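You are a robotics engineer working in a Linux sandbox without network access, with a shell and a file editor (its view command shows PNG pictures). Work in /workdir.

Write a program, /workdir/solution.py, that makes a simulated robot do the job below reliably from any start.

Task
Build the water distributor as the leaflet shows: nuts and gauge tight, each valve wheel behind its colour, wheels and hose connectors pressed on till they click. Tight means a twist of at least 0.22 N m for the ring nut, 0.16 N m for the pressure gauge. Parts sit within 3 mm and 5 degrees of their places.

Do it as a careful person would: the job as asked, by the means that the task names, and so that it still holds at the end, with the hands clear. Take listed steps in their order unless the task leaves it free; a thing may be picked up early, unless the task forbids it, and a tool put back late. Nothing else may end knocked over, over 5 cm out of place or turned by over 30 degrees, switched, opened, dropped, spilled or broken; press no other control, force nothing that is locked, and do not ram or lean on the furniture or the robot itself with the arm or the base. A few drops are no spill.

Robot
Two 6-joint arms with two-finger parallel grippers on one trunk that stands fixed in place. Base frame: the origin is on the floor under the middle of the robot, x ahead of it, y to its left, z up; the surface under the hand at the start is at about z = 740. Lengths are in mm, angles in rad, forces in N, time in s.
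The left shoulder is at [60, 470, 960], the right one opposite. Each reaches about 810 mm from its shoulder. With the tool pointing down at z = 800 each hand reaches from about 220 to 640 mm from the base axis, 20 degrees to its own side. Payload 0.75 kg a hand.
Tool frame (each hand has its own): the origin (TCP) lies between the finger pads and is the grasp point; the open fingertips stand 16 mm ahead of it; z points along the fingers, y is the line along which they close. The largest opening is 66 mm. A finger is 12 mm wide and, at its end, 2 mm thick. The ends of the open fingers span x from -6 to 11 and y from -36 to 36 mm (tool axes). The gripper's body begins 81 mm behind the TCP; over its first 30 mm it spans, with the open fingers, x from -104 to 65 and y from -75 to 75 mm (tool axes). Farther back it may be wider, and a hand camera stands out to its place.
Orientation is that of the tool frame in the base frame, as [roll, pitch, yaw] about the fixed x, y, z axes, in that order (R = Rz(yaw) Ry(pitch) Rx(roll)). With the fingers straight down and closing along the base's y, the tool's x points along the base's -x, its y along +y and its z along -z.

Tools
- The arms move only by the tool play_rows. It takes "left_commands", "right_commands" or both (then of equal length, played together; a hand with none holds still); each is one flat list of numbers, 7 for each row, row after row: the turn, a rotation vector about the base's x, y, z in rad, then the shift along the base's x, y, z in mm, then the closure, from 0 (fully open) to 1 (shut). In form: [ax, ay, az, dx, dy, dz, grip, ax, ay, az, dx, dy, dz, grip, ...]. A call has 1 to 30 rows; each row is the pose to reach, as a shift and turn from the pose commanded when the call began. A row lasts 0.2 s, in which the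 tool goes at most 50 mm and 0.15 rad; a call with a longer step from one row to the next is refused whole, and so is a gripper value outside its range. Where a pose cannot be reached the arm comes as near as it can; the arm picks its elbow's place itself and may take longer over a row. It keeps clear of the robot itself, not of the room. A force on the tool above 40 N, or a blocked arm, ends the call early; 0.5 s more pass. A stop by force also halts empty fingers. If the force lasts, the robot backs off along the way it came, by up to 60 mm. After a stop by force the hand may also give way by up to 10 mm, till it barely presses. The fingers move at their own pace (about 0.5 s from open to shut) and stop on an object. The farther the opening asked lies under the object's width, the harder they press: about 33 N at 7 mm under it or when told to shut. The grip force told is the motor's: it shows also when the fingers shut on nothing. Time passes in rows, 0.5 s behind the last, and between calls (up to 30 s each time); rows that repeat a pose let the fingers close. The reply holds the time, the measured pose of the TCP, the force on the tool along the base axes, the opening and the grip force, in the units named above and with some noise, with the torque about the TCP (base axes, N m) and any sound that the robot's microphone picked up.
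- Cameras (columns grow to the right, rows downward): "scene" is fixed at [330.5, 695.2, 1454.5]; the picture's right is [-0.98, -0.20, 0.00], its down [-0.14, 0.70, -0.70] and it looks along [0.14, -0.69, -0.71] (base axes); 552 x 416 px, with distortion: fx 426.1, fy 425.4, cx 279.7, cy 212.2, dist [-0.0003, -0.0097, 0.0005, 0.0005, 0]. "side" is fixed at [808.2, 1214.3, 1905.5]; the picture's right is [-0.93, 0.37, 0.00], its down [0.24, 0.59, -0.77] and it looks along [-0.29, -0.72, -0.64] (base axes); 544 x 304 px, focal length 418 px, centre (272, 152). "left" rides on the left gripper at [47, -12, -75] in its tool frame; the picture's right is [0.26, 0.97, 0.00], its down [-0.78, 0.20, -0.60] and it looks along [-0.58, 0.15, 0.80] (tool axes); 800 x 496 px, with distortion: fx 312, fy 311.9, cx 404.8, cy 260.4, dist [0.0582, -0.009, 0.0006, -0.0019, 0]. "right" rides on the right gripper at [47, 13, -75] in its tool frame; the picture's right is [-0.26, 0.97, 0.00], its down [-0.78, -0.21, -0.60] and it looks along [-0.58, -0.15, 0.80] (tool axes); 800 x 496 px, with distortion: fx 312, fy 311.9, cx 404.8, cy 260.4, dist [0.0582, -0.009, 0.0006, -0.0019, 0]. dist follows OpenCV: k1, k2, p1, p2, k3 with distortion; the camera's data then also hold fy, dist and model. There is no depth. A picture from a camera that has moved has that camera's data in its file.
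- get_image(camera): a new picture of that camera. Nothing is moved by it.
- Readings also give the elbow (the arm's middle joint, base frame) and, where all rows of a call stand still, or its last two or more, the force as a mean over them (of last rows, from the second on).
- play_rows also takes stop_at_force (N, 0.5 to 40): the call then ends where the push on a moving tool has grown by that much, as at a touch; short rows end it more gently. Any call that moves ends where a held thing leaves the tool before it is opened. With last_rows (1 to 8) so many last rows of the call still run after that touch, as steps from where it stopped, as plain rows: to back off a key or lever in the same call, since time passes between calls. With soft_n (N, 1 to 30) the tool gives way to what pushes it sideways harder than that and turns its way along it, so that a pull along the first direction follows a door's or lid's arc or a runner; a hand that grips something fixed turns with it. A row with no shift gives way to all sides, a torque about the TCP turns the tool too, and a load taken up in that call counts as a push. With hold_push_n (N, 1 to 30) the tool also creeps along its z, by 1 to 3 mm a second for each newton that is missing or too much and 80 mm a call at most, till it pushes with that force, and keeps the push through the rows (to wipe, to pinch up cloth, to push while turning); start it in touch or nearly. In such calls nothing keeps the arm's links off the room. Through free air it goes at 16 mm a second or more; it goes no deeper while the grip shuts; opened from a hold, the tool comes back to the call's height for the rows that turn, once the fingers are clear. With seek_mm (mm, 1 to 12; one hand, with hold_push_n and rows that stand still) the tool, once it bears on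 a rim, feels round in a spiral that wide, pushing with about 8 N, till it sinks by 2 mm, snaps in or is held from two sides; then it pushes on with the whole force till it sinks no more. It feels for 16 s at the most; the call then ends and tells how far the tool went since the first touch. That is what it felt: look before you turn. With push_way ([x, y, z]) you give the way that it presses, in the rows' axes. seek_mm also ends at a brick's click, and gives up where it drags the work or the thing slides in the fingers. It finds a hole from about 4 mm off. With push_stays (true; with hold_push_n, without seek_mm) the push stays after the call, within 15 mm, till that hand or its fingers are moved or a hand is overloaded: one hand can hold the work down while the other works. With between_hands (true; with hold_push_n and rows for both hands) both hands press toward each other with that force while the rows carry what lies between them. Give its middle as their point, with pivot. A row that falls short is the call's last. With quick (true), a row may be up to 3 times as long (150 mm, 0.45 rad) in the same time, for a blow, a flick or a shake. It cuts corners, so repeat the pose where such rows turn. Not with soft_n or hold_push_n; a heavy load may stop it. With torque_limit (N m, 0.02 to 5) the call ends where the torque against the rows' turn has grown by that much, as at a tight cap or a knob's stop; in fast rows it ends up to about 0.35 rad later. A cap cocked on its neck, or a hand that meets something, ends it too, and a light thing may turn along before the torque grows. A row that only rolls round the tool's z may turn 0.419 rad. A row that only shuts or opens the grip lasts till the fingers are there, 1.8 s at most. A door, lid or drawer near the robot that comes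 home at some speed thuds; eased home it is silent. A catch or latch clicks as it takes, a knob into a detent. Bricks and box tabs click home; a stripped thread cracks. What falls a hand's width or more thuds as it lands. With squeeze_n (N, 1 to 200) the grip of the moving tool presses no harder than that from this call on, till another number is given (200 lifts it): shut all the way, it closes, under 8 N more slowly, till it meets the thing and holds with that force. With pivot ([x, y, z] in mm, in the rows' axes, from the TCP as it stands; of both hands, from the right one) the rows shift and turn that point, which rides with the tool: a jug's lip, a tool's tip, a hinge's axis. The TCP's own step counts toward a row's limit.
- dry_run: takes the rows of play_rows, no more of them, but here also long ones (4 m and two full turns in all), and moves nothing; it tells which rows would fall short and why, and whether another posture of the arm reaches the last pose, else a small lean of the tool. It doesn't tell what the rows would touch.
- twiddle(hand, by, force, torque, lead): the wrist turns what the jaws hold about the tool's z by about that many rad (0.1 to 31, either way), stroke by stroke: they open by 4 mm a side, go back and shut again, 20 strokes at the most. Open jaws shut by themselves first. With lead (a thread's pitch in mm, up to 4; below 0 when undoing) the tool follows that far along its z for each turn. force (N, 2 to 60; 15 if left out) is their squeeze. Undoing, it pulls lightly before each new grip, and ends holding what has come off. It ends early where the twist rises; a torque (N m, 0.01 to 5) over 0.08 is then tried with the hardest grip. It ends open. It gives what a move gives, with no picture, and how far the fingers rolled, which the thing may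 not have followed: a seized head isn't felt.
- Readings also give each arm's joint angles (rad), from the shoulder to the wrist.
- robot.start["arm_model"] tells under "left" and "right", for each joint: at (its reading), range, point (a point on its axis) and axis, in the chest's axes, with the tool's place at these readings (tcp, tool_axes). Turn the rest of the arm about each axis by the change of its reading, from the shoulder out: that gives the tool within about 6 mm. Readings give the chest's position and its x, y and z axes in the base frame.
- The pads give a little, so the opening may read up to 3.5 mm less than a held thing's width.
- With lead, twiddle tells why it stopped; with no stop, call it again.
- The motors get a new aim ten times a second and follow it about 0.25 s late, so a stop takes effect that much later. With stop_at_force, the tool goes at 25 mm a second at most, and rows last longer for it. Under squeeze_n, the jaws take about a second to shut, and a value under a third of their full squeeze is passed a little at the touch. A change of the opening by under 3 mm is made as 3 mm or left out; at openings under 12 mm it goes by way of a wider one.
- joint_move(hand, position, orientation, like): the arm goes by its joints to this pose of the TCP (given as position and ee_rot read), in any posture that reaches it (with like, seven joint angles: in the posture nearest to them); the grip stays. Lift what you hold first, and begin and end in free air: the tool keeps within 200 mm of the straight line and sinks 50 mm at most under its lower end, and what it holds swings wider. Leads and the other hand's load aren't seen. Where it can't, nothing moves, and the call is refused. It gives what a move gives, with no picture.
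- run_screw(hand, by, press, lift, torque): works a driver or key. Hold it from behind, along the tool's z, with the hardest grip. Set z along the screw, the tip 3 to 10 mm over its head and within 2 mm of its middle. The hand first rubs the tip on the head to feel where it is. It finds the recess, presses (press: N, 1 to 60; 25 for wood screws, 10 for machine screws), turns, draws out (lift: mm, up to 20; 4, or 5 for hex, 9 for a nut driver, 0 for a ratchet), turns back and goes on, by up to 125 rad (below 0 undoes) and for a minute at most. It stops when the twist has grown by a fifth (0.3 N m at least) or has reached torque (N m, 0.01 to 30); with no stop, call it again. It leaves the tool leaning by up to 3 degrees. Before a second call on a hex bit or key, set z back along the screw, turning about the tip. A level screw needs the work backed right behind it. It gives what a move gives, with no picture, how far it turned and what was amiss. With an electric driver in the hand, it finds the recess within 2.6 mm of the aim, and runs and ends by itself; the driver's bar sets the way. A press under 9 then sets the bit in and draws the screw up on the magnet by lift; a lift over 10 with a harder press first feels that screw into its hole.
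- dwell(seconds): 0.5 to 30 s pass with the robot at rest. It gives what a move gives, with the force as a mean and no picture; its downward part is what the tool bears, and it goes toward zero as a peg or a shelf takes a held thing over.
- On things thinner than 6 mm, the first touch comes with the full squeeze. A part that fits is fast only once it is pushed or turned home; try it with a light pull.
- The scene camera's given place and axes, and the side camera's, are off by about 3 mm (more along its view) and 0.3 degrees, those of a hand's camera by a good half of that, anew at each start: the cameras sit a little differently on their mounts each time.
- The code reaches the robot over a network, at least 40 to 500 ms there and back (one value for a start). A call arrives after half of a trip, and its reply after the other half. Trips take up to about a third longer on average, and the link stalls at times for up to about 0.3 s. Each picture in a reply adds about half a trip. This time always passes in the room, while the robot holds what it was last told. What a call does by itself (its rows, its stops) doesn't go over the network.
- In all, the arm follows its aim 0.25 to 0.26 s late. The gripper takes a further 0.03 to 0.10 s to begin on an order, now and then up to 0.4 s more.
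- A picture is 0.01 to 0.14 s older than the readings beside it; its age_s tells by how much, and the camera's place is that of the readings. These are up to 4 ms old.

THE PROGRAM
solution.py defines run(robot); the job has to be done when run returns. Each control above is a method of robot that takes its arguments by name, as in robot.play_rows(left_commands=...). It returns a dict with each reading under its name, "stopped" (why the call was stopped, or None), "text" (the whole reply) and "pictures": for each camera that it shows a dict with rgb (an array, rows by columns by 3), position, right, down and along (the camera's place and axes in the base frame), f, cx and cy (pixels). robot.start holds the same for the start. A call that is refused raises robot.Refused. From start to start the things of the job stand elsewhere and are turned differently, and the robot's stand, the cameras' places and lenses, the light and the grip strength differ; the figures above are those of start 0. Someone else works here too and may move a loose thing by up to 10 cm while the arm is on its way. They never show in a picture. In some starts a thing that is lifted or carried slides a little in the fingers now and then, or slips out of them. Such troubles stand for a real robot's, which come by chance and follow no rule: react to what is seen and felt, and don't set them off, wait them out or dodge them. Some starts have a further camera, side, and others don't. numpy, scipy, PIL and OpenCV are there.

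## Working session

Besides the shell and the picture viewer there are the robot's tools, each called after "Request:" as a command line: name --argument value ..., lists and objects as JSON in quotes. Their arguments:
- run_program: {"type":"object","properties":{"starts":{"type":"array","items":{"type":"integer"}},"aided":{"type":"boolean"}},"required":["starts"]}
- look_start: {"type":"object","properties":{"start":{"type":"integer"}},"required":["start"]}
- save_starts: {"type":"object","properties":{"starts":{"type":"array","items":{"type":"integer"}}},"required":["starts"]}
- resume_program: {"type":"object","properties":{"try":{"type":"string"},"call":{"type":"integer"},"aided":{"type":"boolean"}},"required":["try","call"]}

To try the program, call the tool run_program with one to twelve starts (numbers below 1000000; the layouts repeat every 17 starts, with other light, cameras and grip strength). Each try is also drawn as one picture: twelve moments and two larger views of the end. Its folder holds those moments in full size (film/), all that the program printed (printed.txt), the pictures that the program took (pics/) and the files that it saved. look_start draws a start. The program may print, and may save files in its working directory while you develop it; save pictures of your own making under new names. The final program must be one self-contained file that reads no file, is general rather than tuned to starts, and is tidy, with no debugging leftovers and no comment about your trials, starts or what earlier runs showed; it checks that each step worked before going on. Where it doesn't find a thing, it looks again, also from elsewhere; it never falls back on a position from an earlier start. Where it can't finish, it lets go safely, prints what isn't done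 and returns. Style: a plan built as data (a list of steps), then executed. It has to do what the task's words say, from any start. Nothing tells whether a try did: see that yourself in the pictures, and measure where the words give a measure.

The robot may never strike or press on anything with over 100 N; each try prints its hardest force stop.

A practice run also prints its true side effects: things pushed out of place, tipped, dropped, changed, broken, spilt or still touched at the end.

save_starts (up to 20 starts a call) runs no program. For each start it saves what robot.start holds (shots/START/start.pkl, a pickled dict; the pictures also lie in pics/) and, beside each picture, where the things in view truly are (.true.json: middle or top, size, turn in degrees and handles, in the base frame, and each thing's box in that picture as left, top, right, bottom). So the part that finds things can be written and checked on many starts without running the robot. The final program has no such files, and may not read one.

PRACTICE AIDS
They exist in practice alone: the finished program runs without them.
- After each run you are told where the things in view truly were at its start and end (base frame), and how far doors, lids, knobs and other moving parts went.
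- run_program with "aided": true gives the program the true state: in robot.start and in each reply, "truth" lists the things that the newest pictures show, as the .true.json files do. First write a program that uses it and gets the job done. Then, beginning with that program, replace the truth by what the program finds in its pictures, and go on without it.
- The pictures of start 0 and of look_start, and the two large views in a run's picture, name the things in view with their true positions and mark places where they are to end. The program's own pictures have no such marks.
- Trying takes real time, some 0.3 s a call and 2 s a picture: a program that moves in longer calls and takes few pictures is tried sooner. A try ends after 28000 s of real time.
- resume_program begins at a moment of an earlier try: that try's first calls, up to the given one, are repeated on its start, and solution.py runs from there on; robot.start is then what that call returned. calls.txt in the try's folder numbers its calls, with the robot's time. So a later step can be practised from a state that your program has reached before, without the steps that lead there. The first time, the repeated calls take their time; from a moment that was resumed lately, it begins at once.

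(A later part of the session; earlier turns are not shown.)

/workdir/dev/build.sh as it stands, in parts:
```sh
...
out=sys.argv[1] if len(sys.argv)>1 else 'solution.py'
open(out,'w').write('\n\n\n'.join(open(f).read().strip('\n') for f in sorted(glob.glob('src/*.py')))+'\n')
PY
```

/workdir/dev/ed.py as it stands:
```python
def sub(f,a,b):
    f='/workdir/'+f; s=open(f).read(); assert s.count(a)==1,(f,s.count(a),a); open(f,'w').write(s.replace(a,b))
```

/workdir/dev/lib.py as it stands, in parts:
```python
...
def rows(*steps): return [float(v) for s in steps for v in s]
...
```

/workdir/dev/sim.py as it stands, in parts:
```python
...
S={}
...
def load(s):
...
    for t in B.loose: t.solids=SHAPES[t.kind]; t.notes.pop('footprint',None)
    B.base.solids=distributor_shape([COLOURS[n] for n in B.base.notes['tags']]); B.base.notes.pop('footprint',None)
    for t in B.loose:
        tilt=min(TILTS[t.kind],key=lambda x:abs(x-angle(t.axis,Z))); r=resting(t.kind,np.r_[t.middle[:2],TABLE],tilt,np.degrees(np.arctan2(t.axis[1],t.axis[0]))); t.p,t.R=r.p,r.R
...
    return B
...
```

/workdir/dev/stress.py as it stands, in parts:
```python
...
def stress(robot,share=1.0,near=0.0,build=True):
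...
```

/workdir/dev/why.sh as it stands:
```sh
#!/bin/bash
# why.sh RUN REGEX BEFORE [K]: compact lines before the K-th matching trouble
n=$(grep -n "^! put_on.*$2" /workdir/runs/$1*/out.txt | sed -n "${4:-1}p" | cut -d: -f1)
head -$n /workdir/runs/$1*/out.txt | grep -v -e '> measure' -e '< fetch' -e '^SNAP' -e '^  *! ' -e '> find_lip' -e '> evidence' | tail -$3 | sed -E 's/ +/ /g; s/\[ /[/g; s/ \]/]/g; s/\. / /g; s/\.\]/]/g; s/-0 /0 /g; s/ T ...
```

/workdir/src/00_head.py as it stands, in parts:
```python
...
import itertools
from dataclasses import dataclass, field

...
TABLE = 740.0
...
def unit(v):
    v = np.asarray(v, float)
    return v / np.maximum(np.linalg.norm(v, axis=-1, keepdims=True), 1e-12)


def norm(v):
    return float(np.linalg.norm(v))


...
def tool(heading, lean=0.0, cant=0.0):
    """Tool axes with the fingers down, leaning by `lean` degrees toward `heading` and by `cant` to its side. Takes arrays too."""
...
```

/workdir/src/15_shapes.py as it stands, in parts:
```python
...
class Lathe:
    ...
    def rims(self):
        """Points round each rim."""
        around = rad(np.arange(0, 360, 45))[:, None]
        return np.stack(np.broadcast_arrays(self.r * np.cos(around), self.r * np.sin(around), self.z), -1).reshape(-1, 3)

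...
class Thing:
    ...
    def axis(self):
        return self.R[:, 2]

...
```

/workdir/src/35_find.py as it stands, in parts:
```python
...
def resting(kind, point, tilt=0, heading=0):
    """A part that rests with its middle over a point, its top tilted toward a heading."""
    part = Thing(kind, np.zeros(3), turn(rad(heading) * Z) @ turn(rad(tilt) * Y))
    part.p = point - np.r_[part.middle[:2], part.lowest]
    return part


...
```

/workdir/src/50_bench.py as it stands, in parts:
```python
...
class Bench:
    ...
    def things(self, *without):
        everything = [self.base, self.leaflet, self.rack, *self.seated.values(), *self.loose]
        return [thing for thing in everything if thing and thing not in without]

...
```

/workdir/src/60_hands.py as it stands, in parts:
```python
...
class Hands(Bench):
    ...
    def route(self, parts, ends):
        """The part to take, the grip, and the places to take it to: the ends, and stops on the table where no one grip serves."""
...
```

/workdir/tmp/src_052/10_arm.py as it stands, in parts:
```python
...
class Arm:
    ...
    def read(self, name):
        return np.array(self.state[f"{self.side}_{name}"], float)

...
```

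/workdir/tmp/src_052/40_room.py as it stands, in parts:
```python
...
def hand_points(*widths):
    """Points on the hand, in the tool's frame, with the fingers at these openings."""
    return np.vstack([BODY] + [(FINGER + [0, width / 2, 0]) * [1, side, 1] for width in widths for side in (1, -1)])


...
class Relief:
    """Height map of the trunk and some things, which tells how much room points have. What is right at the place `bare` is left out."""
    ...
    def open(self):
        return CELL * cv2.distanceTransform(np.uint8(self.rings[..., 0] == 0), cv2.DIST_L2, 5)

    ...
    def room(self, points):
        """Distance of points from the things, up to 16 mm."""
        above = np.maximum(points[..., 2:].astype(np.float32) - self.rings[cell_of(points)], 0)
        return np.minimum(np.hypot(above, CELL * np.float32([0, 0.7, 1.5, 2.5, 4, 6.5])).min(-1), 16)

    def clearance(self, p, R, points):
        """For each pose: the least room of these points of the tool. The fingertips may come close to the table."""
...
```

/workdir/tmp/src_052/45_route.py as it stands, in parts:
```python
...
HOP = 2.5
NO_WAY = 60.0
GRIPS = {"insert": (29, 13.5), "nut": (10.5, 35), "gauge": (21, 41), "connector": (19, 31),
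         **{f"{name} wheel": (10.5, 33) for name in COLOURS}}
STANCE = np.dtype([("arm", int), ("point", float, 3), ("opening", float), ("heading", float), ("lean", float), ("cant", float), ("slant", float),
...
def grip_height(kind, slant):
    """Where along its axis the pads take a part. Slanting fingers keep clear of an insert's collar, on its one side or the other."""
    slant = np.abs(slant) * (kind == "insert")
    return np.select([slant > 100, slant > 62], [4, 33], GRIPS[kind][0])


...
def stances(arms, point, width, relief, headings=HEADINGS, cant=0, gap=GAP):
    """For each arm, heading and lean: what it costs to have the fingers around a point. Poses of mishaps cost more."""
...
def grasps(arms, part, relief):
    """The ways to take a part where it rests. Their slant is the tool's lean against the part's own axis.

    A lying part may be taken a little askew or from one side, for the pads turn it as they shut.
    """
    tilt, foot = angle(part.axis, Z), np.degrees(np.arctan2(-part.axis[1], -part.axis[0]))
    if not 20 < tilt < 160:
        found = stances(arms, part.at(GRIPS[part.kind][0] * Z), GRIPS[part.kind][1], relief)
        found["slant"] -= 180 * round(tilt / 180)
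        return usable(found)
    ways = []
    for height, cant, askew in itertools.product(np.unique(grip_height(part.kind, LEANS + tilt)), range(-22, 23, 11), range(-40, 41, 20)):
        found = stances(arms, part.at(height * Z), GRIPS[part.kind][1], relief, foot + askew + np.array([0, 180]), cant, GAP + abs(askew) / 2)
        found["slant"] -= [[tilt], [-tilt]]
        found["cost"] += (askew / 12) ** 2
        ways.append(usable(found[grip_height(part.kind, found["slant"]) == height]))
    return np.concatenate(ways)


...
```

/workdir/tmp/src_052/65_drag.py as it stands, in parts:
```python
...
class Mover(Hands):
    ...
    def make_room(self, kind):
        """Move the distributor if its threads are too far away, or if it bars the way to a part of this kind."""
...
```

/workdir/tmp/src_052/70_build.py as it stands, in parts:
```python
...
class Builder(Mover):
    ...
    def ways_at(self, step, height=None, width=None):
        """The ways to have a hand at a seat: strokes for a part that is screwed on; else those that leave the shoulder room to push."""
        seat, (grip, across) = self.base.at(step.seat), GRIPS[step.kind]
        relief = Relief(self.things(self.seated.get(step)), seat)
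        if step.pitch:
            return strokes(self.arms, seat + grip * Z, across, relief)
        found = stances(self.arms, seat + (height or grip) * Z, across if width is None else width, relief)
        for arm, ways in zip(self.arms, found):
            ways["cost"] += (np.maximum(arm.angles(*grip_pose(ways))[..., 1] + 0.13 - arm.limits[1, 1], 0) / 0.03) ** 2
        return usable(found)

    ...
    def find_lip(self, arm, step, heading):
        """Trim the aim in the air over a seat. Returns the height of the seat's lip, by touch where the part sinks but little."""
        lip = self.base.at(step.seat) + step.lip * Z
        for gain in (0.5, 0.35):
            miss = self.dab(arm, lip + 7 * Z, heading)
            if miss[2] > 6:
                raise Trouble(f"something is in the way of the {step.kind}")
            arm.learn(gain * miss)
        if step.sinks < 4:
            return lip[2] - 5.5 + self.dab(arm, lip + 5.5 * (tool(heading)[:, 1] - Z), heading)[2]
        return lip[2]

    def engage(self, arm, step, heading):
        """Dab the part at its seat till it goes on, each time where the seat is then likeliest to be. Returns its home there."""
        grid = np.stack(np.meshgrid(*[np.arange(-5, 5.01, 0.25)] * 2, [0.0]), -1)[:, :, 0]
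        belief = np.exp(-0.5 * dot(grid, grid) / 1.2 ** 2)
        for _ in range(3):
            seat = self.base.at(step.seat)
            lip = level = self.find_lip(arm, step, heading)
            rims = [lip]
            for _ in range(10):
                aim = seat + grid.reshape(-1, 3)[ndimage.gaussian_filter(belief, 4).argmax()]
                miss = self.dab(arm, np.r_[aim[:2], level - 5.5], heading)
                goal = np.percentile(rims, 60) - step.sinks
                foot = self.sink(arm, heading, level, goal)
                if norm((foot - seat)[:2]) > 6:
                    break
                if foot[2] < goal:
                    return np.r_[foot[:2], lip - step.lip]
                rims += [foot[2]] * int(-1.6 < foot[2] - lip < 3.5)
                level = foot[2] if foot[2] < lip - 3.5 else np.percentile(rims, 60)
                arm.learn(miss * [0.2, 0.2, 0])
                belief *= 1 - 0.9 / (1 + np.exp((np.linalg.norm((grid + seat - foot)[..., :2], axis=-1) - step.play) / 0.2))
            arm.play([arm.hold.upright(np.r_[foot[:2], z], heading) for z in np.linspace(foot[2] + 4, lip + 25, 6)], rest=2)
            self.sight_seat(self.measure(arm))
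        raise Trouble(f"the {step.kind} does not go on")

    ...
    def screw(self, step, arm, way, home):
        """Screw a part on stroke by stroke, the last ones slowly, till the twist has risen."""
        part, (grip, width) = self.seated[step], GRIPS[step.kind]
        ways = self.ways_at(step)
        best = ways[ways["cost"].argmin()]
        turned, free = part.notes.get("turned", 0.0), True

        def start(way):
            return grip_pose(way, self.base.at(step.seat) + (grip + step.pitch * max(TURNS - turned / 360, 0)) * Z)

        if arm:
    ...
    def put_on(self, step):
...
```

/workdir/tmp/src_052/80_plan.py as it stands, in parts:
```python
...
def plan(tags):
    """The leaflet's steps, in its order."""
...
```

```bash
cd /workdir && cat > dev/air.py <<'EOF'
"""air dab misses per run"""
import sys,re; sys.path.insert(0,'/workdir/dev')
from lib import *
LIP={'insert':15,'ring':25.5,'pressure':9.5,'hose':21.5}; ALL=[]
for f in sorted(sum([glob.glob('/workdir/runs/%s*/out.txt'%r) for r in sys.argv[1:]],[])):
    L=open(f).read().split('\n'); rows=[]
    for i,l in enumerate(L):
        m=re.match(r'\s*< carry <([LR]) \[([^\]]*)\] h(\S+) l(\S+)',l)
        if m: pt=np.array(m[2].split(),float); sh=np.array([60,470*(1 if m[1]=='L' else -1),960]); R=tool(float(m[3]),float(m[4])); w=pt-209*R[:,2]-sh; out=unit((pt-sh)*[1,1,0]); hl=m[3],m[4]
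        m=re.match(r'\s*> find_lip (\w) (\w+)',l)
        if m:
            d=[re.search(r'seat\[([^\]]*)\]',x) for x in L[i+1:i+3]]
            if all(d):
                d=np.array([x[1].split() for x in d],float)-[0,0,LIP.get(m[2],10.5)+7]
                n=0
                for x in L[i:]:
                    if '< engage' in x or '! engage' in x: break
                    n+=bool(re.search(r' [LR][78] ',x))
                rows.append([606-norm(w),*(d@out),*d[:,2],n]); ALL.append((f.split('/')[-2],m[1],m[2],hl,rows[-1]))
    if rows: A=np.array(rows); print(f.split('/')[-2],len(A),'mean',A[:,1:5].mean(0).round(1),'sd',A[:,1:5].std(0).round(1),'dabs %.1f max %d'%(A[:,5].mean(),A[:,5].max()))
for a in sorted(ALL,key=lambda a:-abs(a[4][2])-abs(a[4][4]))[:10]: print(*a[:4],np.round(a[4],1))
EOF
python3 dev/air.py 048 050 052
```

```text
048_start104 11 mean [ 0.2 -0.  -0.1 -0.5] sd [0.7 0.5 1.3 1.2] dabs 4.2 max 6
048_start105 17 mean [-0.7 -0.2 -0.7 -0.8] sd [0.7 1.  1.1 1.3] dabs 3.5 max 5
048_start109 17 mean [ 0.1 -0.1 -0.7 -0.6] sd [0.9 0.9 1.1 1.5] dabs 3.8 max 6
048_start112 17 mean [-1.2 -0.4 -1.3  0.5] sd [0.7 1.5 1.7 1.5] dabs 4.1 max 8
048_start12 17 mean [-0.4 -0.4 -1.  -0.3] sd [0.8 1.  1.2 1.1] dabs 3.8 max 7
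048_start15 17 mean [-0.2 -0.4  0.3 -1. ] sd [0.5 0.8 1.2 1.3] dabs 3.4 max 5
050_start122 13 mean [-0.4 -0.5 -0.1  0.1] sd [1.  1.  1.1 2.4] dabs 3.6 max 8
050_start124 18 mean [-0.5  0.4 -1.3  0.3] sd [1.4 2.3 2.  2.7] dabs 3.6 max 6
050_start128 14 mean [-0.3  0.1 -0.8 -0.3] sd [0.8 0.8 1.1 1. ] dabs 3.8 max 8
052_start200 17 mean [-0.7 -0.1 -1.  -0.2] sd [0.7 0.6 1.5 1.3] dabs 3.5 max 5
052_start201 18 mean [-1.  -0.5 -0.8 -0.5] sd [1.1 1.1 1.7 1.3] dabs 4.8 max 16
052_start202 17 mean [-0.3 -0.1 -1.  -0.4] sd [0.6 0.6 1.  1.2] dabs 3.9 max 10
052_start203 17 mean [-0.6 -0.8 -0.7 -0.9] sd [1.  1.1 1.1 1.6] dabs 4.0 max 7
052_start204 17 mean [-0.   0.2 -0.6 -0.1] sd [0.5 0.6 1.  0.8] dabs 4.6 max 10
052_start205 17 mean [-0.4 -0.6 -0.9 -0.3] sd [1.2 0.9 2.2 1.4] dabs 3.7 max 5
050_start124 L insert ('165', '-56') [40.5 -3.8  6.3 -7.3  6.5  2. ]
050_start124 R hose ('210', '-48') [45.6 -3.   4.4 -3.6  6.7  2. ]
052_start203 L yellow ('300', '48') [21.5  1.1 -2.2 -0.9 -5.9  3. ]
050_start124 R ring ('85', '28') [17.5 -2.3 -3.1 -1.5 -4.6  5. ]
050_start122 R ring ('95', '24') [46.   0.8 -0.4  1.9  7.2  2. ]
048_start109 R hose ('45', '44') [43.1 -0.  -2.5 -1.6 -4.8  3. ]
052_start205 R hose ('60', '48') [33.3  2.9 -2.5  5.5 -3.7  3. ]
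052_start203 R ring ('90', '20') [46.  -0.8 -3.6 -0.4 -2.6  3. ]
048_start15 R insert ('45', '32') [55.5 -0.6 -2.2 -0.6 -4.   4. ]
048_start112 R ring ('90', '24') [52.3 -1.   2.3 -2.2  3.8  3. ]
```

```bash
cd /workdir && sed -i 's/if miss\[2\] > 6:/if miss[2] > 10:/' src/70_build.py && python3 - <<'EOF'
import re
L=open('runs/052_start201/out.txt').read().split('\n')
for i,l in enumerate(L):
    if '> engage' in l:
        j=next(k for k in range(i,len(L)) if '< engage' in L[k] or '! engage' in L[k])
        if j-i>22:
            for x in L[i-4:j+1]: print(re.sub(r' T \[[^\]]*\]','',re.sub(r' +',' ',x))[:130])
EOF
```

```text
 pinch [3.01 0.5 9.25] slant 2.0 tilt 2.5 TRUE [476.0, -104.0, 841.0] tilt 1 (off [-0.1 -3.9 -0.2])
 summit follow_base [ 0.1 0.2 -0.1] m0.48 bg0.17
 < carry <R [ 476. -103. 794.] h110 l4 s4 sw140 r-1 c2.6/2.6>
 < fetch (R <R [ 476. -103. 794.] h110 l4 s4 sw140 r-1 c2.6/2.6>)
 > engage R ring nut 3 110.00
 > find_lip R ring nut 3 110.00
 . 908 R7 seat[-0.1 -0.8 31.9] h109.9 l1.9 F [0. 0. 2.] w34.0 
 . 910 R7 seat[-0.7 -1.3 32.4] h109.9 l1.9 F [ 1. -0. 2.] w34.0 
 < find_lip 809.50
 . 912 R7 seat[-1.9 -1.6 17.5] h109.9 l1.7 F [-3. -2. 1.] w34.0 
 . 914 R3 seat[-1.1 -1.3 16.3] h109.7 l2.1 F [ 4. 4. 10.] w34.0 
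 . 915 R3 seat[-0.8 -0.2 16.3] h109.8 l2.1 F [ 1. 0. 11.] w34.0 
 . 917 R7 seat[ 0.2 1.1 15.9] h109.8 l2.1 F [-2. -2. 6.] w34.0 
 . 920 R7 seat[ 0.3 0.2 16. ] h109.9 l1.9 F [-4. -3. 7.] w34.0 
 . 922 R7 seat[ 0.2 0.3 16. ] h110.0 l1.9 F [-2. -1. 7.] w34.0 
 . 924 R7 seat[ 0.1 -0.7 15.9] h109.9 l2.1 F [-6. -4. 8.] w34.0 
 . 926 R7 seat[ 0.2 0.6 15.9] h109.9 l2.2 F [-3. -1. 8.] w34.0 
 . 928 R7 seat[ 0.8 0.6 15.9] h110.0 l2.0 F [-4. -2. 8.] w34.0 
 . 931 R7 seat[-0.2 -0.1 16. ] h109.9 l2.2 F [-2. -2. 6.] w34.0 
 . 933 R7 seat[ 0.7 -0.2 15.7] h109.9 l2.0 F [-4. -2. 7.] w34.0 
 . 935 R7 seat[ 0.4 0. 15.6] h110.0 l2.1 F [ 1. -0. 11.] w34.0 
 . 937 R8 seat[ 0.8 -0.3 52.3] h110.4 l1.7 F [ 1. 1. -3.] w34.0 
 > measure R
 . pic 52 right 
 summit measure [-0.4 -0.5 0.2 0. ] m0.44 bg0.16
 pinch [2.84 0.5 9.79] slant 1.5 tilt 0.2 TRUE [477.0, -107.0, 843.0] tilt 1 (off [-0.3 -4.1 -0.3])
 summit follow_base [ 0.2 -0. 0.3] m0.47 bg0.17
 > find_lip R ring nut 3 110.00
 . 941 R7 seat[ 0.7 -0.5 34.1] h109.9 l1.6 F [2. 1. 1.] w34.0 
 . 943 R7 seat[ 0.4 -2.7 32.2] h110.0 l1.3 F [-1. -1. 1.] w34.0 
 < find_lip 809.50
 . 946 R7 seat[-3. -0.7 17.7] h110.1 l1.4 F [-3. -3. 0.] w34.0 
 . 947 R3 seat[-2.4 -0.6 15.2] h110.1 l1.6 F [-3. -2. 11.] w34.0 
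 . 948 R3 seat[-1.6 -0.5 6.6] h110.1 l1.4 F [-2. -2. 1.] w34.4 
 < engage [ 475.2 -103. 784. ]
```

```bash
cd /workdir && cat > tmp/bel.py <<'EOF'
import numpy as np; from scipy import ndimage
g=np.stack(np.meshgrid(*[np.arange(-5,5.01,.25)]*2),-1); r2=(g*g).sum(-1)
def sim(prior,blur,off,rng,play=.9,keep=.9):
    b=prior.copy(); a=rng.uniform(0,6.3); t=off*np.array([np.cos(a),np.sin(a)])
    for n in range(1,31):
        f=g.reshape(-1,2)[ndimage.gaussian_filter(b,blur).argmax()]+rng.normal(0,.7,2)
        if np.linalg.norm(f-t)<1.0: return n
        b*=1-keep/(1+np.exp((np.linalg.norm(g-f,axis=-1)-play)/.2))
    return 40
for name,prior,blur,play in(('gauss',np.exp(-.5*r2/1.44),4,.9),('gauss',np.exp(-.5*r2/1.44),2.5,.9),('t',(1+r2/3)**-2,2.5,.9),('t',(1+r2/3)**-2,1.5,.9),('t',(1+r2/3)**-1.5,2.5,.9),('t',(1+r2/3)**-2,2.5,1.1)):
    rng=np.random.default_rng(0); print(name,blur,play,[(lambda x:'%.1f/%.0f%%'%(np.mean(x),100*np.mean(np.array(x)>30)))([sim(prior,blur,o,rng,play) for _ in range(200)]) for o in(0.3,.8,1.3,2,2.7,3.5)])
EOF
python3 tmp/bel.py
```

```text
gauss 4 0.9 ['1.6/0%', '2.2/0%', '3.6/0%', '8.4/0%', '15.2/3%', '29.9/48%']
gauss 2.5 0.9 ['1.6/0%', '2.2/0%', '3.6/0%', '7.8/0%', '14.9/2%', '29.7/49%']
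t 2.5 0.9 ['1.6/0%', '2.4/0%', '3.6/0%', '7.9/0%', '14.6/3%', '25.6/28%']
t 1.5 0.9 ['1.6/0%', '2.1/0%', '3.6/0%', '8.1/0%', '14.9/2%', '25.9/28%']
t 2.5 0.9 ['1.7/0%', '2.3/0%', '3.8/0%', '7.6/0%', '13.1/3%', '22.5/18%']
t 2.5 1.1 ['1.7/0%', '2.9/1%', '4.1/0%', '7.6/0%', '13.8/8%', '20.5/14%']
```

```bash
cd /workdir && python3 - <<'EOF'
import sys,re; sys.path.insert(0,'dev')
from ed import sub
sub('src/70_build.py','belief = np.exp(-0.5 * dot(grid, grid) / 1.2 ** 2)','belief = (1 + dot(grid, grid) / 3) ** -1.5')
sub('src/70_build.py','gaussian_filter(belief, 4)','gaussian_filter(belief, 3)')
EOF
dev/why.sh 050_start128 'met something' 8 1; echo; dev/why.sh 050_start124 'met something' 8 1
```

```text
 > pick insert[322.7 177.7 755.8] t104 <L [291 182 748] h173 l-36 s68 sw0 r-1 c4.3/4.3>
  1203 L0 [336.9 239.5 879.6] h-154.9 l-33.7 F [1 1 1] w65.5 
  1205 L11 [302.3 189.5 815.1] h178.4 l-36.5 F [0 -1 2] w65.5 left hand out of reach, approached as far as the arm can: row 8 (row 8: the arm would meet the robot's body; short by 12.0 mm and 0.052 ra
  pic 144 left 
 summit pick [0.2 -0.5 -0.3] m0.44 bg0.16
  1207 L3 [300.8 189 813.4] h177.7 l-36.5 F [0 -2 1] w27.6 
  1209 L10 [301 189.1 815.1] h178.3 l-36.6 F [1 -1 3] w27.6 left hand out of reach, approached as far as the arm can: row 3 (row 3: the arm would meet the robot's body; short by 7.0 mm and 0.0 rad)
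! put_on the hand met something on its way down

 > pick connector[316.6 -242 757.4] t94 <R [298 -242 756] h181 l-32 s62 sw0 r-1 c1.2/1.2>
  3860 R30 [299.6 -257.4 836] h149.2 l-27.0 F [-1 -2 2] w66.0 
  3863 R10 [298.3 -241.2 807.1] h-179.2 l-32.3 F [-1 -2 0] w66.0 
  pic 511 right 
 summit pick [-0.7 0 0] m0.36 bg0.08
  3864 R3 [297.9 -241.5 806.3] h-179.2 l-32.1 F [-1 -2 1] w44.9 
  3866 R10 [298 -242.4 802.4] h179.9 l-32.0 F [-1 -3 2] w44.9 right hand out of reach, approached as far as the arm can: row 3 (row 3: the arm would meet the robot's body; short by 14.0 mm and 0.017 r
! put_on the hand met something on its way down
```

```bash
cd /workdir && python3 - <<'EOF'
import sys; sys.path.insert(0,'dev')
from lib import *
r=Relief([])
for pt,h,l in (((298,-242,802.4),180,-32),((302,189,815),178,-36.5),((306,52,792),-135,-36),((266,-104,780),120,-32)):
    R=tool(h,l); print([round(float(r.clearance((np.array(pt)+dz*Z-R@PAD)[None],R[None],hand_points(66))[0]),1) for dz in(0,10,20)])
EOF
cat > solution.py <<'EOF'
import sys; sys.path.insert(0,'/workdir/dev')
from stress import *
def run(robot): stress(robot,0.7,0.15)
EOF
timeout 280 python3 dev/sim.py 0 6 8 15 16 2>&1 | tail -8 | cut -c1-150
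```

```text
[0.0, 0.0, 0.0]
[0.0, 0.0, 0.0]
[0.0, 0.0, 0.0]
[0.0, 0.0, 0.0]
0 fails 0 hops 3 room 0.12 calls 417 cpu 21 0 []
6 fails 0 hops 3 room 0.23 calls 487 cpu 16 0 []
8 fails 0 hops 5 room 0.13 calls 537 cpu 19 0 []
15 fails 0 hops 4 room 0.20 calls 562 cpu 19 0 []
16 fails 0 hops 4 room 0.11 calls 518 cpu 17 0 []
```

Request:
run_program --starts '[210,212,213,214]' --aided true

```text
start 210: the program ran to its end; ended at 4737 s after 1912 calls; force stops 0; side effects: wd hose1 on the floor; picture: runs/053_start210/film.png
truly, at the start (base frame, mm): water distributor middle [531.0, 4.0, 767.0], turned -88.0 degrees; valve insert middle [615.0, 270.0, 761.0], turned -62.0 degrees; valve insert middle [486.0, 393.0, 761.0], turned -96.0 degrees; valve insert middle [640.0, -37.0, 761.0], turned 0.0 degrees; valve insert middle [311.0, 209.0, 761.0], turned 150.0 degrees; ring nut middle [354.0, -11.0, 747.0], turned -63.0 degrees; ring nut middle [427.0, -60.0, 747.0], turned -93.0 degrees; ring nut middle [414.0, -123.0, 747.0], turned -64.0 degrees; ring nut middle [354.0, -210.0, 747.0], turned -66.0 degrees; pressure gauge middle [362.0, 286.0, 755.0], turned -111.0 degrees; red valve wheel middle [668.0, 232.0, 749.0], turned 104.0 degrees; blue valve wheel middle [472.0, 225.0, 749.0], turned -120.0 degrees; yellow valve wheel middle [537.0, 243.0, 749.0], turned -110.0 degrees; white valve wheel middle [576.0, 332.0, 749.0], turned -81.0 degrees; hose connector middle [464.0, -231.0, 762.0], turned -118.0 degrees; hose connector middle [348.0, -315.0, 762.0], turned -70.0 degrees
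truly, at the end (base frame, mm): water distributor middle [531.0, 4.0, 767.0], turned -88.0 degrees; valve insert middle [572.0, 277.0, 751.0], turned -93.0 degrees; valve insert middle [486.0, 393.0, 761.0], turned -96.0 degrees; valve insert middle [640.0, -37.0, 761.0], turned 0.0 degrees; valve insert middle [334.0, 159.0, 751.0], turned -119.0 degrees; ring nut middle [394.0, 16.0, 747.0], turned -64.0 degrees; ring nut middle [328.0, -69.0, 747.0], turned -27.0 degrees; ring nut middle [467.0, -142.0, 753.0], turned -90.0 degrees; ring nut middle [354.0, -210.0, 747.0], turned -66.0 degrees; pressure gauge middle [321.0, 265.0, 755.0], turned -39.0 degrees; red valve wheel middle [693.0, 219.0, 749.0], turned 129.0 degrees; blue valve wheel middle [566.0, 248.0, 749.0], turned -56.0 degrees; yellow valve wheel middle [602.0, 236.0, 749.0], turned -114.0 degrees; white valve wheel middle [568.0, 328.0, 749.0], turned -79.0 degrees; hose connector middle [514.0, -62.0, 793.0], turned -133.0 degrees; hose connector middle [272.0, -14.0, 16.0], turned -145.0 degrees
MISSED hose connector [272.0, -14.0, 16.0] 95
FALSE connector[ 521.7 -304.2  739.9] t0
FALSE connector[ 579.9 -276.9  756.6] t93
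tilts [('ins', 104), ('ins', 104), ('nut', 18), ('nut', 160), ('gau', 180), ('whe', 180), ('con', 180), ('con', 95)]
insert 1: no grip takes the nut to its place
insert 1: no grip takes the nut to its place
insert 1: no grip takes the nut to its place
insert 2: no grip takes the nut to its place
insert 2: no grip takes the nut to its place
insert 2: no grip takes the nut to its place
insert 3: no grip takes the nut to its place
insert 3: no grip takes the nut to its place
insert 3: no grip takes the nut to its place
insert 4: no grip takes the nut to its place
insert 4: no grip takes the nut to its place
insert 4: no grip takes the nut to its place
pressure gauge: no grip takes the nut to its place
pressure gauge: no grip takes the nut to its place
pressure gauge: no grip takes the nut to its place
hose connector 4: the part is not seen
hose connector 4: the part is not seen
hose connector 4: the part is not seen
failed ['insert 1', 'insert 2', 'insert 3', 'insert 4', 'pressure gauge', 'hose connector 4']

start 212: the program ran to its end; ended at 3637 s after 1660 calls; force stops 0; side effects: none; picture: runs/053_start212/film.png
truly, at the start (base frame, mm): water distributor middle [572.0, -31.0, 767.0], turned -93.0 degrees; valve insert middle [664.0, 287.0, 761.0], turned 101.0 degrees; valve insert middle [312.0, 59.0, 761.0], turned -176.0 degrees; valve insert middle [329.0, 308.0, 761.0], turned -107.0 degrees; valve insert middle [314.0, 202.0, 761.0], turned 143.0 degrees; ring nut middle [331.0, -23.0, 747.0], turned -105.0 degrees; ring nut middle [464.0, -88.0, 747.0], turned -85.0 degrees; ring nut middle [408.0, -34.0, 747.0], turned -103.0 degrees; ring nut middle [334.0, -119.0, 747.0], turned -90.0 degrees; pressure gauge middle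 [402.0, 312.0, 755.0], turned 61.0 degrees; red valve wheel middle [530.0, 359.0, 749.0], turned -96.0 degrees; blue valve wheel middle [475.0, 270.0, 749.0], turned -116.0 degrees; yellow valve wheel middle [622.0, 188.0, 749.0], turned -67.0 degrees; white valve wheel middle [578.0, 254.0, 749.0], turned -102.0 degrees; hose connector middle [442.0, -151.0, 756.0], turned -128.0 degrees; hose connector middle [422.0, -311.0, 762.0], turned -78.0 degrees
truly, at the end (base frame, mm): water distributor middle [572.0, -31.0, 767.0], turned -93.0 degrees; valve insert middle [664.0, 287.0, 761.0], turned 101.0 degrees; valve insert middle [136.0, 138.0, 56.0], turned -37.0 degrees; valve insert middle [362.0, 239.0, 751.0], turned -20.0 degrees; valve insert middle [289.0, 206.0, 750.0], turned 57.0 degrees; ring nut middle [331.0, -23.0, 747.0], turned -105.0 degrees; ring nut middle [557.0, -270.0, 747.0], turned 110.0 degrees; ring nut middle [491.0, -46.0, 747.0], turned -66.0 degrees; ring nut middle [334.0, -119.0, 747.0], turned -90.0 degrees; pressure gauge middle [376.0, 292.0, 755.0], turned 176.0 degrees; red valve wheel middle [612.0, 389.0, 749.0], turned -68.0 degrees; blue valve wheel middle [431.0, 231.0, 749.0], turned -112.0 degrees; yellow valve wheel middle [610.0, 188.0, 749.0], turned -127.0 degrees; white valve wheel middle [621.0, 275.0, 749.0], turned -83.0 degrees; hose connector middle [556.0, 36.0, 793.0], turned -159.0 degrees; hose connector middle [552.0, -30.0, 793.0], turned 94.0 degrees
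MISSED valve insert [136.0, 138.0, 56.0] 104
FALSE connector[ 497.4 -311.5  757.4] t94
FALSE connector[ 415.9 -253.   757.1] t93
tilts [('ins', 104), ('ins', 104), ('ins', 109), ('nut', 180), ('gau', 180), ('whe', 180), ('con', 95), ('con', 95)]
insert 1: no grip takes the nut to its place
insert 1: no grip takes the nut to its place
insert 1: no grip takes the nut to its place
insert 2: no grip takes the nut to its place
insert 2: no grip takes the nut to its place
insert 2: no grip takes the nut to its place
insert 3: no grip takes the nut to its place
insert 3: no grip takes the nut to its place
insert 3: no grip takes the nut to its place
insert 4: no grip takes the nut to its place
insert 4: no grip takes the nut to its place
insert 4: no grip takes the nut to its place
pressure gauge: no grip takes the nut to its place
pressure gauge: no grip takes the nut to its place
pressure gauge: no grip takes the nut to its place
failed ['insert 1', 'insert 2', 'insert 3', 'insert 4', 'pressure gauge']

start 213: the program ran to its end; ended at 3565 s after 1625 calls; force stops 0; side effects: none; picture: runs/053_start213/film.png
truly, at the start (base frame, mm): water distributor middle [495.0, 91.0, 767.0], turned -92.0 degrees; valve insert middle [310.0, 81.0, 761.0], turned 4.0 degrees; valve insert middle [605.0, 361.0, 761.0], turned -81.0 degrees; valve insert middle [606.0, 116.0, 761.0], turned 64.0 degrees; valve insert middle [306.0, 168.0, 761.0], turned 70.0 degrees; ring nut middle [368.0, 64.0, 747.0], turned -110.0 degrees; ring nut middle [374.0, 7.0, 747.0], turned -90.0 degrees; ring nut middle [348.0, -56.0, 747.0], turned -123.0 degrees; ring nut middle [408.0, -170.0, 747.0], turned -103.0 degrees; pressure gauge middle [333.0, 371.0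, 755.0], turned -67.0 degrees; red valve wheel middle [613.0, 448.0, 749.0], turned -61.0 degrees; blue valve wheel middle [447.0, 353.0, 749.0], turned -84.0 degrees; yellow valve wheel middle [605.0, 301.0, 749.0], turned -89.0 degrees; white valve wheel middle [423.0, 422.0, 749.0], turned -122.0 degrees; hose connector middle [480.0, -146.0, 762.0], turned -99.0 degrees; hose connector middle [351.0, -216.0, 762.0], turned -89.0 degrees
truly, at the end (base frame, mm): water distributor middle [463.0, 122.0, 767.0], turned -93.0 degrees; valve insert middle [500.0, 187.0, 800.0], turned 4.0 degrees; valve insert middle [493.0, 55.0, 800.0], turned -131.0 degrees; valve insert middle [497.0, 121.0, 800.0], turned -71.0 degrees; valve insert middle [490.0, -11.0, 800.0], turned -178.0 degrees; ring nut middle [500.0, 187.0, 792.0], turned -114.0 degrees; ring nut middle [497.0, 121.0, 792.0], turned 10.0 degrees; ring nut middle [494.0, 55.0, 792.0], turned -51.0 degrees; ring nut middle [491.0, -11.0, 792.0], turned -166.0 degrees; pressure gauge middle [504.0, 253.0, 793.0], turned -20.0 degrees; red valve wheel middle [500.0, 187.0, 820.0], turned 5.0 degrees; blue valve wheel middle [497.0, 121.0, 820.0], turned 156.0 degrees; yellow valve wheel middle [493.0, 55.0, 820.0], turned 149.0 degrees; white valve wheel middle [673.0, 57.0, 759.0], turned -140.0 degrees; hose connector middle [446.0, 189.0, 793.0], turned -174.0 degrees; hose connector middle [440.0, 57.0, 793.0], turned 80.0 degrees
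FALSE red wheel[621.5 467.4 740. ] t0
FALSE yellow wheel[610.6 223.2 757.6] t180
FALSE connector[ 570.1 -308.9  740. ] t0
FALSE connector[585.1 -94.7 758. ] t93
FALSE connector[ 475.5 -145.   740.2] t0
FALSE blue wheel[441.2 354.8 739.9] t0
FALSE connector[ 359.6 -235.7  757.8] t95
FALSE nut[ 374.1 -125.4  739.9] t0
FALSE nut[395.8  70.7 739.9] t0
FALSE insert[580.  135.2 751.4] t88
FALSE insert[582.  292.1 756.6] t105
FALSE nut[343.7 -55.2 740. ] t0
FALSE nut[353.6 -11.6 739.9] t0
FALSE gauge[384. 354. 770.] t180
FALSE insert[304.7  82.1 740.1] t0
FALSE insert[323.6 163.  755.9] t104
tilts []
insert 2: the insert sits askew in the fingers
white wheel: the part is not seen
white wheel: the part is not seen
white wheel: the part is not seen
failed ['white wheel']

start 214: the program ran to its end; ended at 3295 s after 1617 calls; force stops 0; side effects: none; picture: runs/053_start214/film.png
truly, at the start (base frame, mm): water distributor middle [507.0, 3.0, 767.0], turned -90.0 degrees; valve insert middle [671.0, 313.0, 761.0], turned -124.0 degrees; valve insert middle [416.0, 188.0, 761.0], turned 148.0 degrees; valve insert middle [632.0, 84.0, 761.0], turned 57.0 degrees; valve insert middle [307.0, -26.0, 761.0], turned -173.0 degrees; ring nut middle [398.0, -10.0, 747.0], turned -82.0 degrees; ring nut middle [382.0, -105.0, 747.0], turned -95.0 degrees; ring nut middle [368.0, -161.0, 747.0], turned -90.0 degrees; ring nut middle [402.0, -222.0, 747.0], turned 126.0 degrees; pressure gauge middle [331.0, 278.0, 755.0], turned -109.0 degrees; red valve wheel middle [548.0, 327.0, 749.0], turned -98.0 degrees; blue valve wheel middle [436.0, 244.0, 749.0], turned -100.0 degrees; yellow valve wheel middle [496.0, 226.0, 749.0], turned -73.0 degrees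; white valve wheel middle [438.0, 308.0, 749.0], turned -109.0 degrees; hose connector middle [483.0, -262.0, 756.0], turned 2.0 degrees; hose connector middle [352.0, -297.0, 762.0], turned -118.0 degrees
truly, at the end (base frame, mm): water distributor middle [488.0, 19.0, 767.0], turned -89.0 degrees; valve insert middle [522.0, 86.0, 800.0], turned 8.0 degrees; valve insert middle [522.0, 20.0, 800.0], turned 152.0 degrees; valve insert middle [523.0, -112.0, 800.0], turned 164.0 degrees; valve insert middle [522.0, -46.0, 800.0], turned -44.0 degrees; ring nut middle [521.0, 86.0, 792.0], turned -36.0 degrees; ring nut middle [396.0, -183.0, 747.0], turned 76.0 degrees; ring nut middle [523.0, -46.0, 792.0], turned -179.0 degrees; ring nut middle [522.0, 20.0, 792.0], turned 103.0 degrees; pressure gauge middle [520.0, 152.0, 793.0], turned -138.0 degrees; red valve wheel middle [522.0, 86.0, 820.0], turned -173.0 degrees; blue valve wheel middle [522.0, 20.0, 820.0], turned -7.0 degrees; yellow valve wheel middle [522.0, -46.0, 820.0], turned -42.0 degrees; white valve wheel middle [438.0, 308.0, 749.0], turned -109.0 degrees; hose connector middle [469.0, -113.0, 793.0], turned 82.0 degrees; hose connector middle [467.0, 86.0, 793.0], turned -148.0 degrees
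FALSE connector[ 583.6 -356.1  757.7] t93
FALSE connector[ 545.8 -226.5  758.1] t95
tilts [('ins', 104), ('ins', 104), ('ins', 104), ('ins', 104), ('nut', 180), ('nut', 34), ('con', 180)]
insert 1: the insert slipped out
insert 3: the hand did not arrive (stopped in row 10 (right hand): the held thing left the tool; the commanded pose is now the measured one)
ring nut 3: no grip takes the nut to its place
ring nut 4: no grip takes the nut to its place
ring nut 4: no grip takes the nut to its place
ring nut 4: no grip takes the nut to its place
pressure gauge: the gauge slipped out
failed ['ring nut 4']
```

```bash
cd /workdir; for r in 210 212 214; do dev/why.sh 053_start$r 'no grip' 4 1; done; dev/why.sh 053_start214 'no grip' 3 4;  dev/why.sh 053_start213 'askew' 22 1
```

```text
  813 L7 [328.9 -70.9 794.6] h-90.0 l24.1 F [0 1 -4] w49.0 
 < carry <L [330 -72 750] h270 l24 s24 sw0 r360 c0.5/0.5>
 > fetch (nut[467.5 -146.1 759.3] t163) [15859]
! put_on no grip takes the nut to its place
  698 R7 [553.7 -275.7 796.3] h90.6 l-4.2 F [-2 -1 -3] w48.4 
 < carry <R [554 -276 750] h90 l-4 s-4 sw0 r3600 c0.4/0.4>
 > fetch (nut[490.5 -51.3 754.9] t180) [14547]
! put_on no grip takes the nut to its place
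 seated TRUE [521.0, 20.0, 792.0] tilt 0 (off [-1.9 1.6 0.5])
> put_on ring nut 3
 > fetch (nut[378.1 -164.4 755.2] t180 nut[396.4 -185 755.6] t176) [199]
! put_on no grip takes the nut to its place
> put_on ring nut 4
 > fetch (nut[395.8 -183.7 755] t180) [567]
! put_on no grip takes the nut to its place
  880 L3 seat[-1.2 0.8 71.6] h-0.2 l0.2 F [0 0 -3] w65.8 
  pic 105 left 
 summit follow_base [-0.1 0.2 0.1] m0.51 bg0.18
 < evidence 0.24
 seated 
> put_on insert 2
 > fetch (insert[580 135.2 751.4] t88 insert[582 292.1 756.6] t105 insert[323.6 163 755.9] t104) [418]
 > pick insert[580 135.2 751.4] t88 <L [562 158 752] h-51 l32 s-56 sw0 r-1 c3.2/3.2>
  886 L16 [560.7 158.8 796.8] h-51.3 l29.5 F [-2 0 2] w65.8 
  pic 106 left 
 summit confirm [-5.9 -0.5 3] m0.38 bg0.13
  888 L3 [559.3 159.7 793.8] h-51.2 l29.0 F [-3 1 1] w27.6 
  891 L10 [562 161 755.6] h-57.4 l29.6 F [-9 4 4] w27.6 
  892 L3 [562.6 161.2 755.2] h-57.3 l29.7 F [-7 2 2] w12.9 
  894 L7 [575.3 137 793.4] h-57.1 l28.9 F [7 -2 -5] w12.9 
 > carry L [418]
  901 L30 seat[1.3 -5.8 75.8] h-165.1 l-57.0 F [-2 3 1] w12.7 
  903 L5 seat[-2.2 0.2 42.4] h-165.5 l-56.3 F [1 0 1] w12.7 
  pic 107 left 
 summit measure [-14.3 0.1 -2.3 0] m0.54 bg0.18
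 pinch [5.94 0 13.21] slant -70.4 tilt 14.2 
! put_on the insert sits askew in the fingers
```

```bash
cd /workdir && cat dev/cover.py; cat dev/sim.py
```

```text
"""How often a part that was moved by up to 100 mm (standing or lying) can be gripped."""
import sys; sys.path.insert(0,'/workdir/dev')
from sim import *
rng=np.random.default_rng(0); kinds=sys.argv[1].split(','); N=int(sys.argv[2]); rows=[]
for s in range(17):
    B=load(s)
    try: B.make_room("insert")
    except Trouble as e: print(s,e)
    for part in [t for t in B.loose if t.kind.split()[-1] in kinds]:
        rel=Relief(B.things(part)); none=Relief([]); n=0
        for _ in range(200):
            a=rng.uniform(0,6.28); pt=np.r_[part.middle[:2]+rng.uniform(40,100)*np.array([np.cos(a),np.sin(a)]),TABLE]
            if n>=N or rel.open_at(pt)<30 or pt[0]<min(part.p[0],300): continue
            n+=1
            for tilt in TILTS[part.kind][:3]:
                q=resting(part.kind,pt,tilt,rng.uniform(0,360)); w=grasps(B.arms,q,rel)
                rows.append((s,tilt,min(norm((pt-x.shoulder)[:2]) for x in B.arms),len(w)>0,len(w)>0 or len(grasps(B.arms,q,none))>0,*pt[:2]))
rows=np.array(rows,float)
for tilt in np.unique(rows[:,1]):
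    print('tilt',tilt,end=': ')
    for lo,hi in((0,560),(560,600),(600,640),(640,680),(680,720),(720,900)):
        r=rows[(rows[:,1]==tilt)&(rows[:,2]>=lo)&(rows[:,2]<hi)]; print('%d-%d n%d ok%.2f free%.2f'%(lo,hi,len(r),r[:,3].mean() if len(r) else 0,r[:,4].mean() if len(r) else 0),end=' | ')
    print()
"""Ideal-kinematics run of the planner on the saved set-ups. sim.py [layouts] [-v] [-jSEED: someone moves parts]"""
import sys; sys.path.insert(0,'/workdir/dev')
import tracing,lib
from tracing import *
VERB='-v' in sys.argv
S={}
Arm.motors=lambda a:a.q
def play(a,poses,**k):
    for p,R in poses:
        a.q=a.angles(p,R); S['rows']+=1
        e=norm(a.pose()[0]-p); lim=np.minimum(a.q-a.limits[:,0],a.limits[:,1]-a.q).min()
        if e>.5 or lim<0.02 or a.q[4]<.15: S['bad'].append(('reach',S['step'],round(e),round(float(lim),2),round(float(a.q[4]),2)))
    S['calls']+=1
    return dict(stopped=None)
Arm.play=play; Arm.read=lambda a,n:np.zeros(3)
Arm.width=property(lambda a:a.w)
def fingers(a,w,**k): a.w=w; S['calls']+=1
Arm.fingers=fingers
def pinch(B,a,w): a.w=w; return True
Hands.pinch=pinch
class V: pass
def look(B,a): S['pics']+=1; v=V(); v.p,v.tool=a.pose(); return v
Bench.look=look; Bench.follow_base=lambda *a:None; lib.locate=lambda t,*a:(t.p,t.R,1 if t in S['B'].loose else .1); lib.in_fingers=lambda t,*a:t
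def inspect(B,a,st,part): B.rise(a); a.w=66; part.p,part.R=B.base.at(st.seat),np.eye(3)
Builder.inspect=inspect
Builder.find_lip=lambda B,a,st,h:B.base.at(st.seat)[2]+st.lip
def push(B,a,p,R): a.play([(p,R)]); S['room']=min(S['room'],a.limits[1,1]-a.q[1]); a.clicked=True; return 0
Builder.push=push
def tighten(B,a,st,sweep):
    B.stroke(a,st,sweep); return True
Builder.tighten=tighten
def note(cls,n,f):
    old=getattr(cls,n)
    def g(B,*a,**k):
        r=old(B,*a,**k); S['tr'].append(f(B,a,r)); return r
    setattr(cls,n,g)
note(Hands,'pick',lambda B,a,r:'%s%s(l%d s%d c%.1f)'%('LR'[a[1]['arm']],np.round(a[1]['point'][:2]).astype(int),a[1]['lean'],a[1]['slant'],a[1]['cost']))
note(Hands,'carry',lambda B,a,r:'=l%d c%.1f'%(r['lean'],r['cost']) if r['rest']<0 else '>(l%d c%.1f)'%(r['lean'],r['cost']))
note(Mover,'drag',lambda B,a,r:'DRAG %s %.0f far %.0f'%(np.round(a[0]-S['p0'])[:2],np.degrees(turn_of(a[1]@S['R0'].T)[2]),B.farthest(*a)))
def load(s):
    B=pickle.load(open(f'/workdir/tmp/setup_{s}.pkl','rb')); B.__class__=Builder; S.update(room=9,B=B,rows=0,calls=0,pics=0,bad=[],p0=B.base.p,R0=B.base.R,tr=[],step='')
    for t in B.loose: t.solids=SHAPES[t.kind]; t.notes.pop('footprint',None)
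    B.base.solids=distributor_shape([COLOURS[n] for n in B.base.notes['tags']]); B.base.notes.pop('footprint',None)
    for t in B.loose:
        tilt=min(TILTS[t.kind],key=lambda x:abs(x-angle(t.axis,Z))); r=resting(t.kind,np.r_[t.middle[:2],TABLE],tilt,np.degrees(np.arctan2(t.axis[1],t.axis[0]))); t.p,t.R=r.p,r.R
    for a in B.arms: a.trim=np.zeros(6); a.q=a.angles(*station(a,*PARK)); a.w=66; a.parked=True; a.hold=None; a.mishaps=[]; a.clicked=False; a.anchored=True
    return B
def simulate(B,tag,before=None):
    hops=0; t=time.process_time(); fails=0
    for st in plan(B.base.notes['tags']):
        S['tr']=[]; S['step']=st.name
        if before: before(B,st)
        try: B.put_on(st)
        except Trouble as e:
            S['tr'].append('!!'+str(e)); print(tag,st.name,*S['tr'],[short(p) for p in B.loose if p.kind==st.kind]); fails+=1
            for a in B.arms: a.hold=None; a.q=a.angles(*station(a,*PARK))
        hops+=sum(x[0]=='>' for x in S['tr']); 
        if VERB: print('  ',st.name,*S['tr'])
    print(tag,'fails',fails,'hops',hops,'room %.2f'%S['room'],'calls',S['calls'],'cpu %.0f'%(time.process_time()-t),len(S['bad']),S['bad'][:2],flush=True)
if __name__=='__main__':
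    for s in [int(x) for x in sys.argv[1:] if x[0]!='-'] or range(17): simulate(load(s),s)
```

```bash
cd /workdir && python3 - <<'EOF'
import sys,re; sys.path.insert(0,'dev')
from ed import sub
sub('src/45_route.py','''    """Where along its axis the pads take a part. Slanting fingers keep clear of an insert's collar, on its one side or the other."""
    slant = np.abs(slant) * (kind == "insert")
    return np.select([slant > 100, slant > 62], [4, 33], GRIPS[kind][0])
''','''    """Where along its axis the pads take a part: nearer its foot if they come from there, and clear of an insert's collar."""
    grip, _, from_foot = GRIPS[kind]
    return np.select([np.abs(slant) > 100, (np.abs(slant) > 62) & (kind == "insert")], [from_foot, 33], grip)
''')
sub('src/45_route.py','''GRIPS = {"insert": (29, 13.5), "nut": (10.5, 35), "gauge": (21, 41), "connector": (19, 31),
         **{f"{name} wheel": (10.5, 33) for name in COLOURS}}''','''GRIPS = {"insert": Grip(29, 13.5, 4), "nut": Grip(10.5, 35, 5), "gauge": Grip(21, 41, 20), "connector": Grip(19, 31, 17),
         **{f"{name} wheel": Grip(10.5, 33, 6.5) for name in COLOURS}}''')
sub('src/45_route.py','''NO_WAY = 60.0
''','''NO_WAY = 60.0
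Grip = namedtuple("Grip", "height width from_foot")
''')
sub('src/45_route.py','''    grip, _, from_foot = GRIPS[kind]
    return np.select([np.abs(slant) > 100, (np.abs(slant) > 62) & (kind == "insert")], [from_foot, 33], grip)''','''    return np.select([np.abs(slant) > 100, (np.abs(slant) > 62) & (kind == "insert")], [GRIPS[kind].from_foot, 33], GRIPS[kind].height)''')
sub('src/45_route.py','found = stances(arms, part.at(GRIPS[part.kind][0] * Z), GRIPS[part.kind][1], relief)','found = stances(arms, part.at(grip_height(part.kind, tilt) * Z), GRIPS[part.kind][1], relief)')
sub('src/00_head.py','from dataclasses import','from collections import namedtuple\nfrom dataclasses import')
import glob
for f in glob.glob('src/*.py'):
    s=open(f).read(); s=re.sub(r'(GRIPS\[[\w.]+\])\[0\]',r'\1.height',s); s=re.sub(r'(GRIPS\[[\w.]+\])\[1\]',r'\1.width',s)
    s=s.replace('seat, (grip, across) = self.base.at(step.seat), GRIPS[step.kind]','seat, (grip, across, _) = self.base.at(step.seat), GRIPS[step.kind]').replace('part, (grip, width) = self.seated[step], GRIPS[step.kind]','part, (grip, width, _) = self.seated[step], GRIPS[step.kind]')
    open(f,'w').write(s)
EOF
grep -n 'GRIPS\[[a-z.]*\][^.]' src/*.py | cut -c1-140
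cat > dev/cover2.py <<'EOF'
"""How often a part that slipped (any rest pose, up to 70 mm off) still has a route. cover2.py N layouts"""
import sys; sys.path.insert(0,'/workdir/dev')
from sim import *
N=int(sys.argv[1]); rows=[]
for s in map(int,sys.argv[3:]):
    B=load(s); rng=np.random.default_rng(s)
    for st in plan(B.base.notes['tags']):
        S['tr']=[]
        if not any(p.kind=='connector' for p in B.seated.values()): B.make_room(st.kind)
        ends=B.ways_at(st); part=B.route([p for p in B.loose if p.kind==st.kind],ends)[0]; keep=part.p,part.R; mid=part.middle; rel=Relief(B.things(part)); n=0
        for _ in range(100):
            if n>=N: break
            a=rng.uniform(0,6.28); tilt=rng.choice(TILTS[part.kind][:3]); pt=np.r_[mid[:2]+rng.uniform(5,70)*np.array([np.cos(a),np.sin(a)]),TABLE]
            q=resting(part.kind,pt,tilt,rng.uniform(0,360))
            if rel.room(q.p+q.solids[0].rims@q.R.T).min()<0.1 or pt[0]<235: continue
            n+=1; part.p,part.R=q.p,q.R
            try: B.route([part],ends); why='ok'
            except Trouble:
                has=lambda things:len(grasps(B.arms,part,Relief(things)))>0
                why='route' if has(B.things(part)) else 'loose' if has(B.things(*B.loose)) else 'base' if has([B.rack,B.leaflet]) else 'fixed' if has([]) else 'reach'
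            rows.append((s,st.kind.split()[-1],int(tilt),why,np.round(pt[:2]),round(np.degrees(np.arctan2(q.axis[1],q.axis[0])))))
        part.p,part.R=keep; B.put_on(st)
    pickle.dump(rows,open(sys.argv[2],'wb'))
EOF
cat > dev/cover3.py <<'EOF'
import pickle,sys,collections
R=sum([pickle.load(open(f,'rb')) for f in sys.argv[1:]],[]); C=collections.defaultdict(collections.Counter)
for r in R: C[r[1],r[2]][r[3]]+=1
for k in sorted(C): print(k,dict(C[k]))
print([(r[0],r[1],r[2],*map(int,r[4]),r[5]) for r in R if r[3]=='route'][:12])
EOF
(timeout 560 python3 dev/cover2.py 2 tmp/c1.pkl 0 1 2 3 4 5 6 7 8 & timeout 560 python3 dev/cover2.py 2 tmp/c2.pkl 9 10 11 12 13 14 15 16; wait); python3 dev/cover3.py tmp/c1.pkl tmp/c2.pkl
```

```text
('connector', 0) {'ok': 36}
('connector', 94) {'ok': 44}
('connector', 180) {'ok': 40}
('gauge', 0) {'ok': 8}
('gauge', 90) {'ok': 7}
('gauge', 180) {'ok': 15}
('insert', 0) {'ok': 52, 'fixed': 1, 'reach': 1}
('insert', 104) {'ok': 62, 'loose': 1, 'reach': 2, 'base': 1}
('nut', 0) {'ok': 39}
('nut', 90) {'ok': 36}
('nut', 180) {'ok': 45}
('wheel', 0) {'ok': 41}
('wheel', 90) {'ok': 40}
('wheel', 180) {'ok': 39}
[]
```

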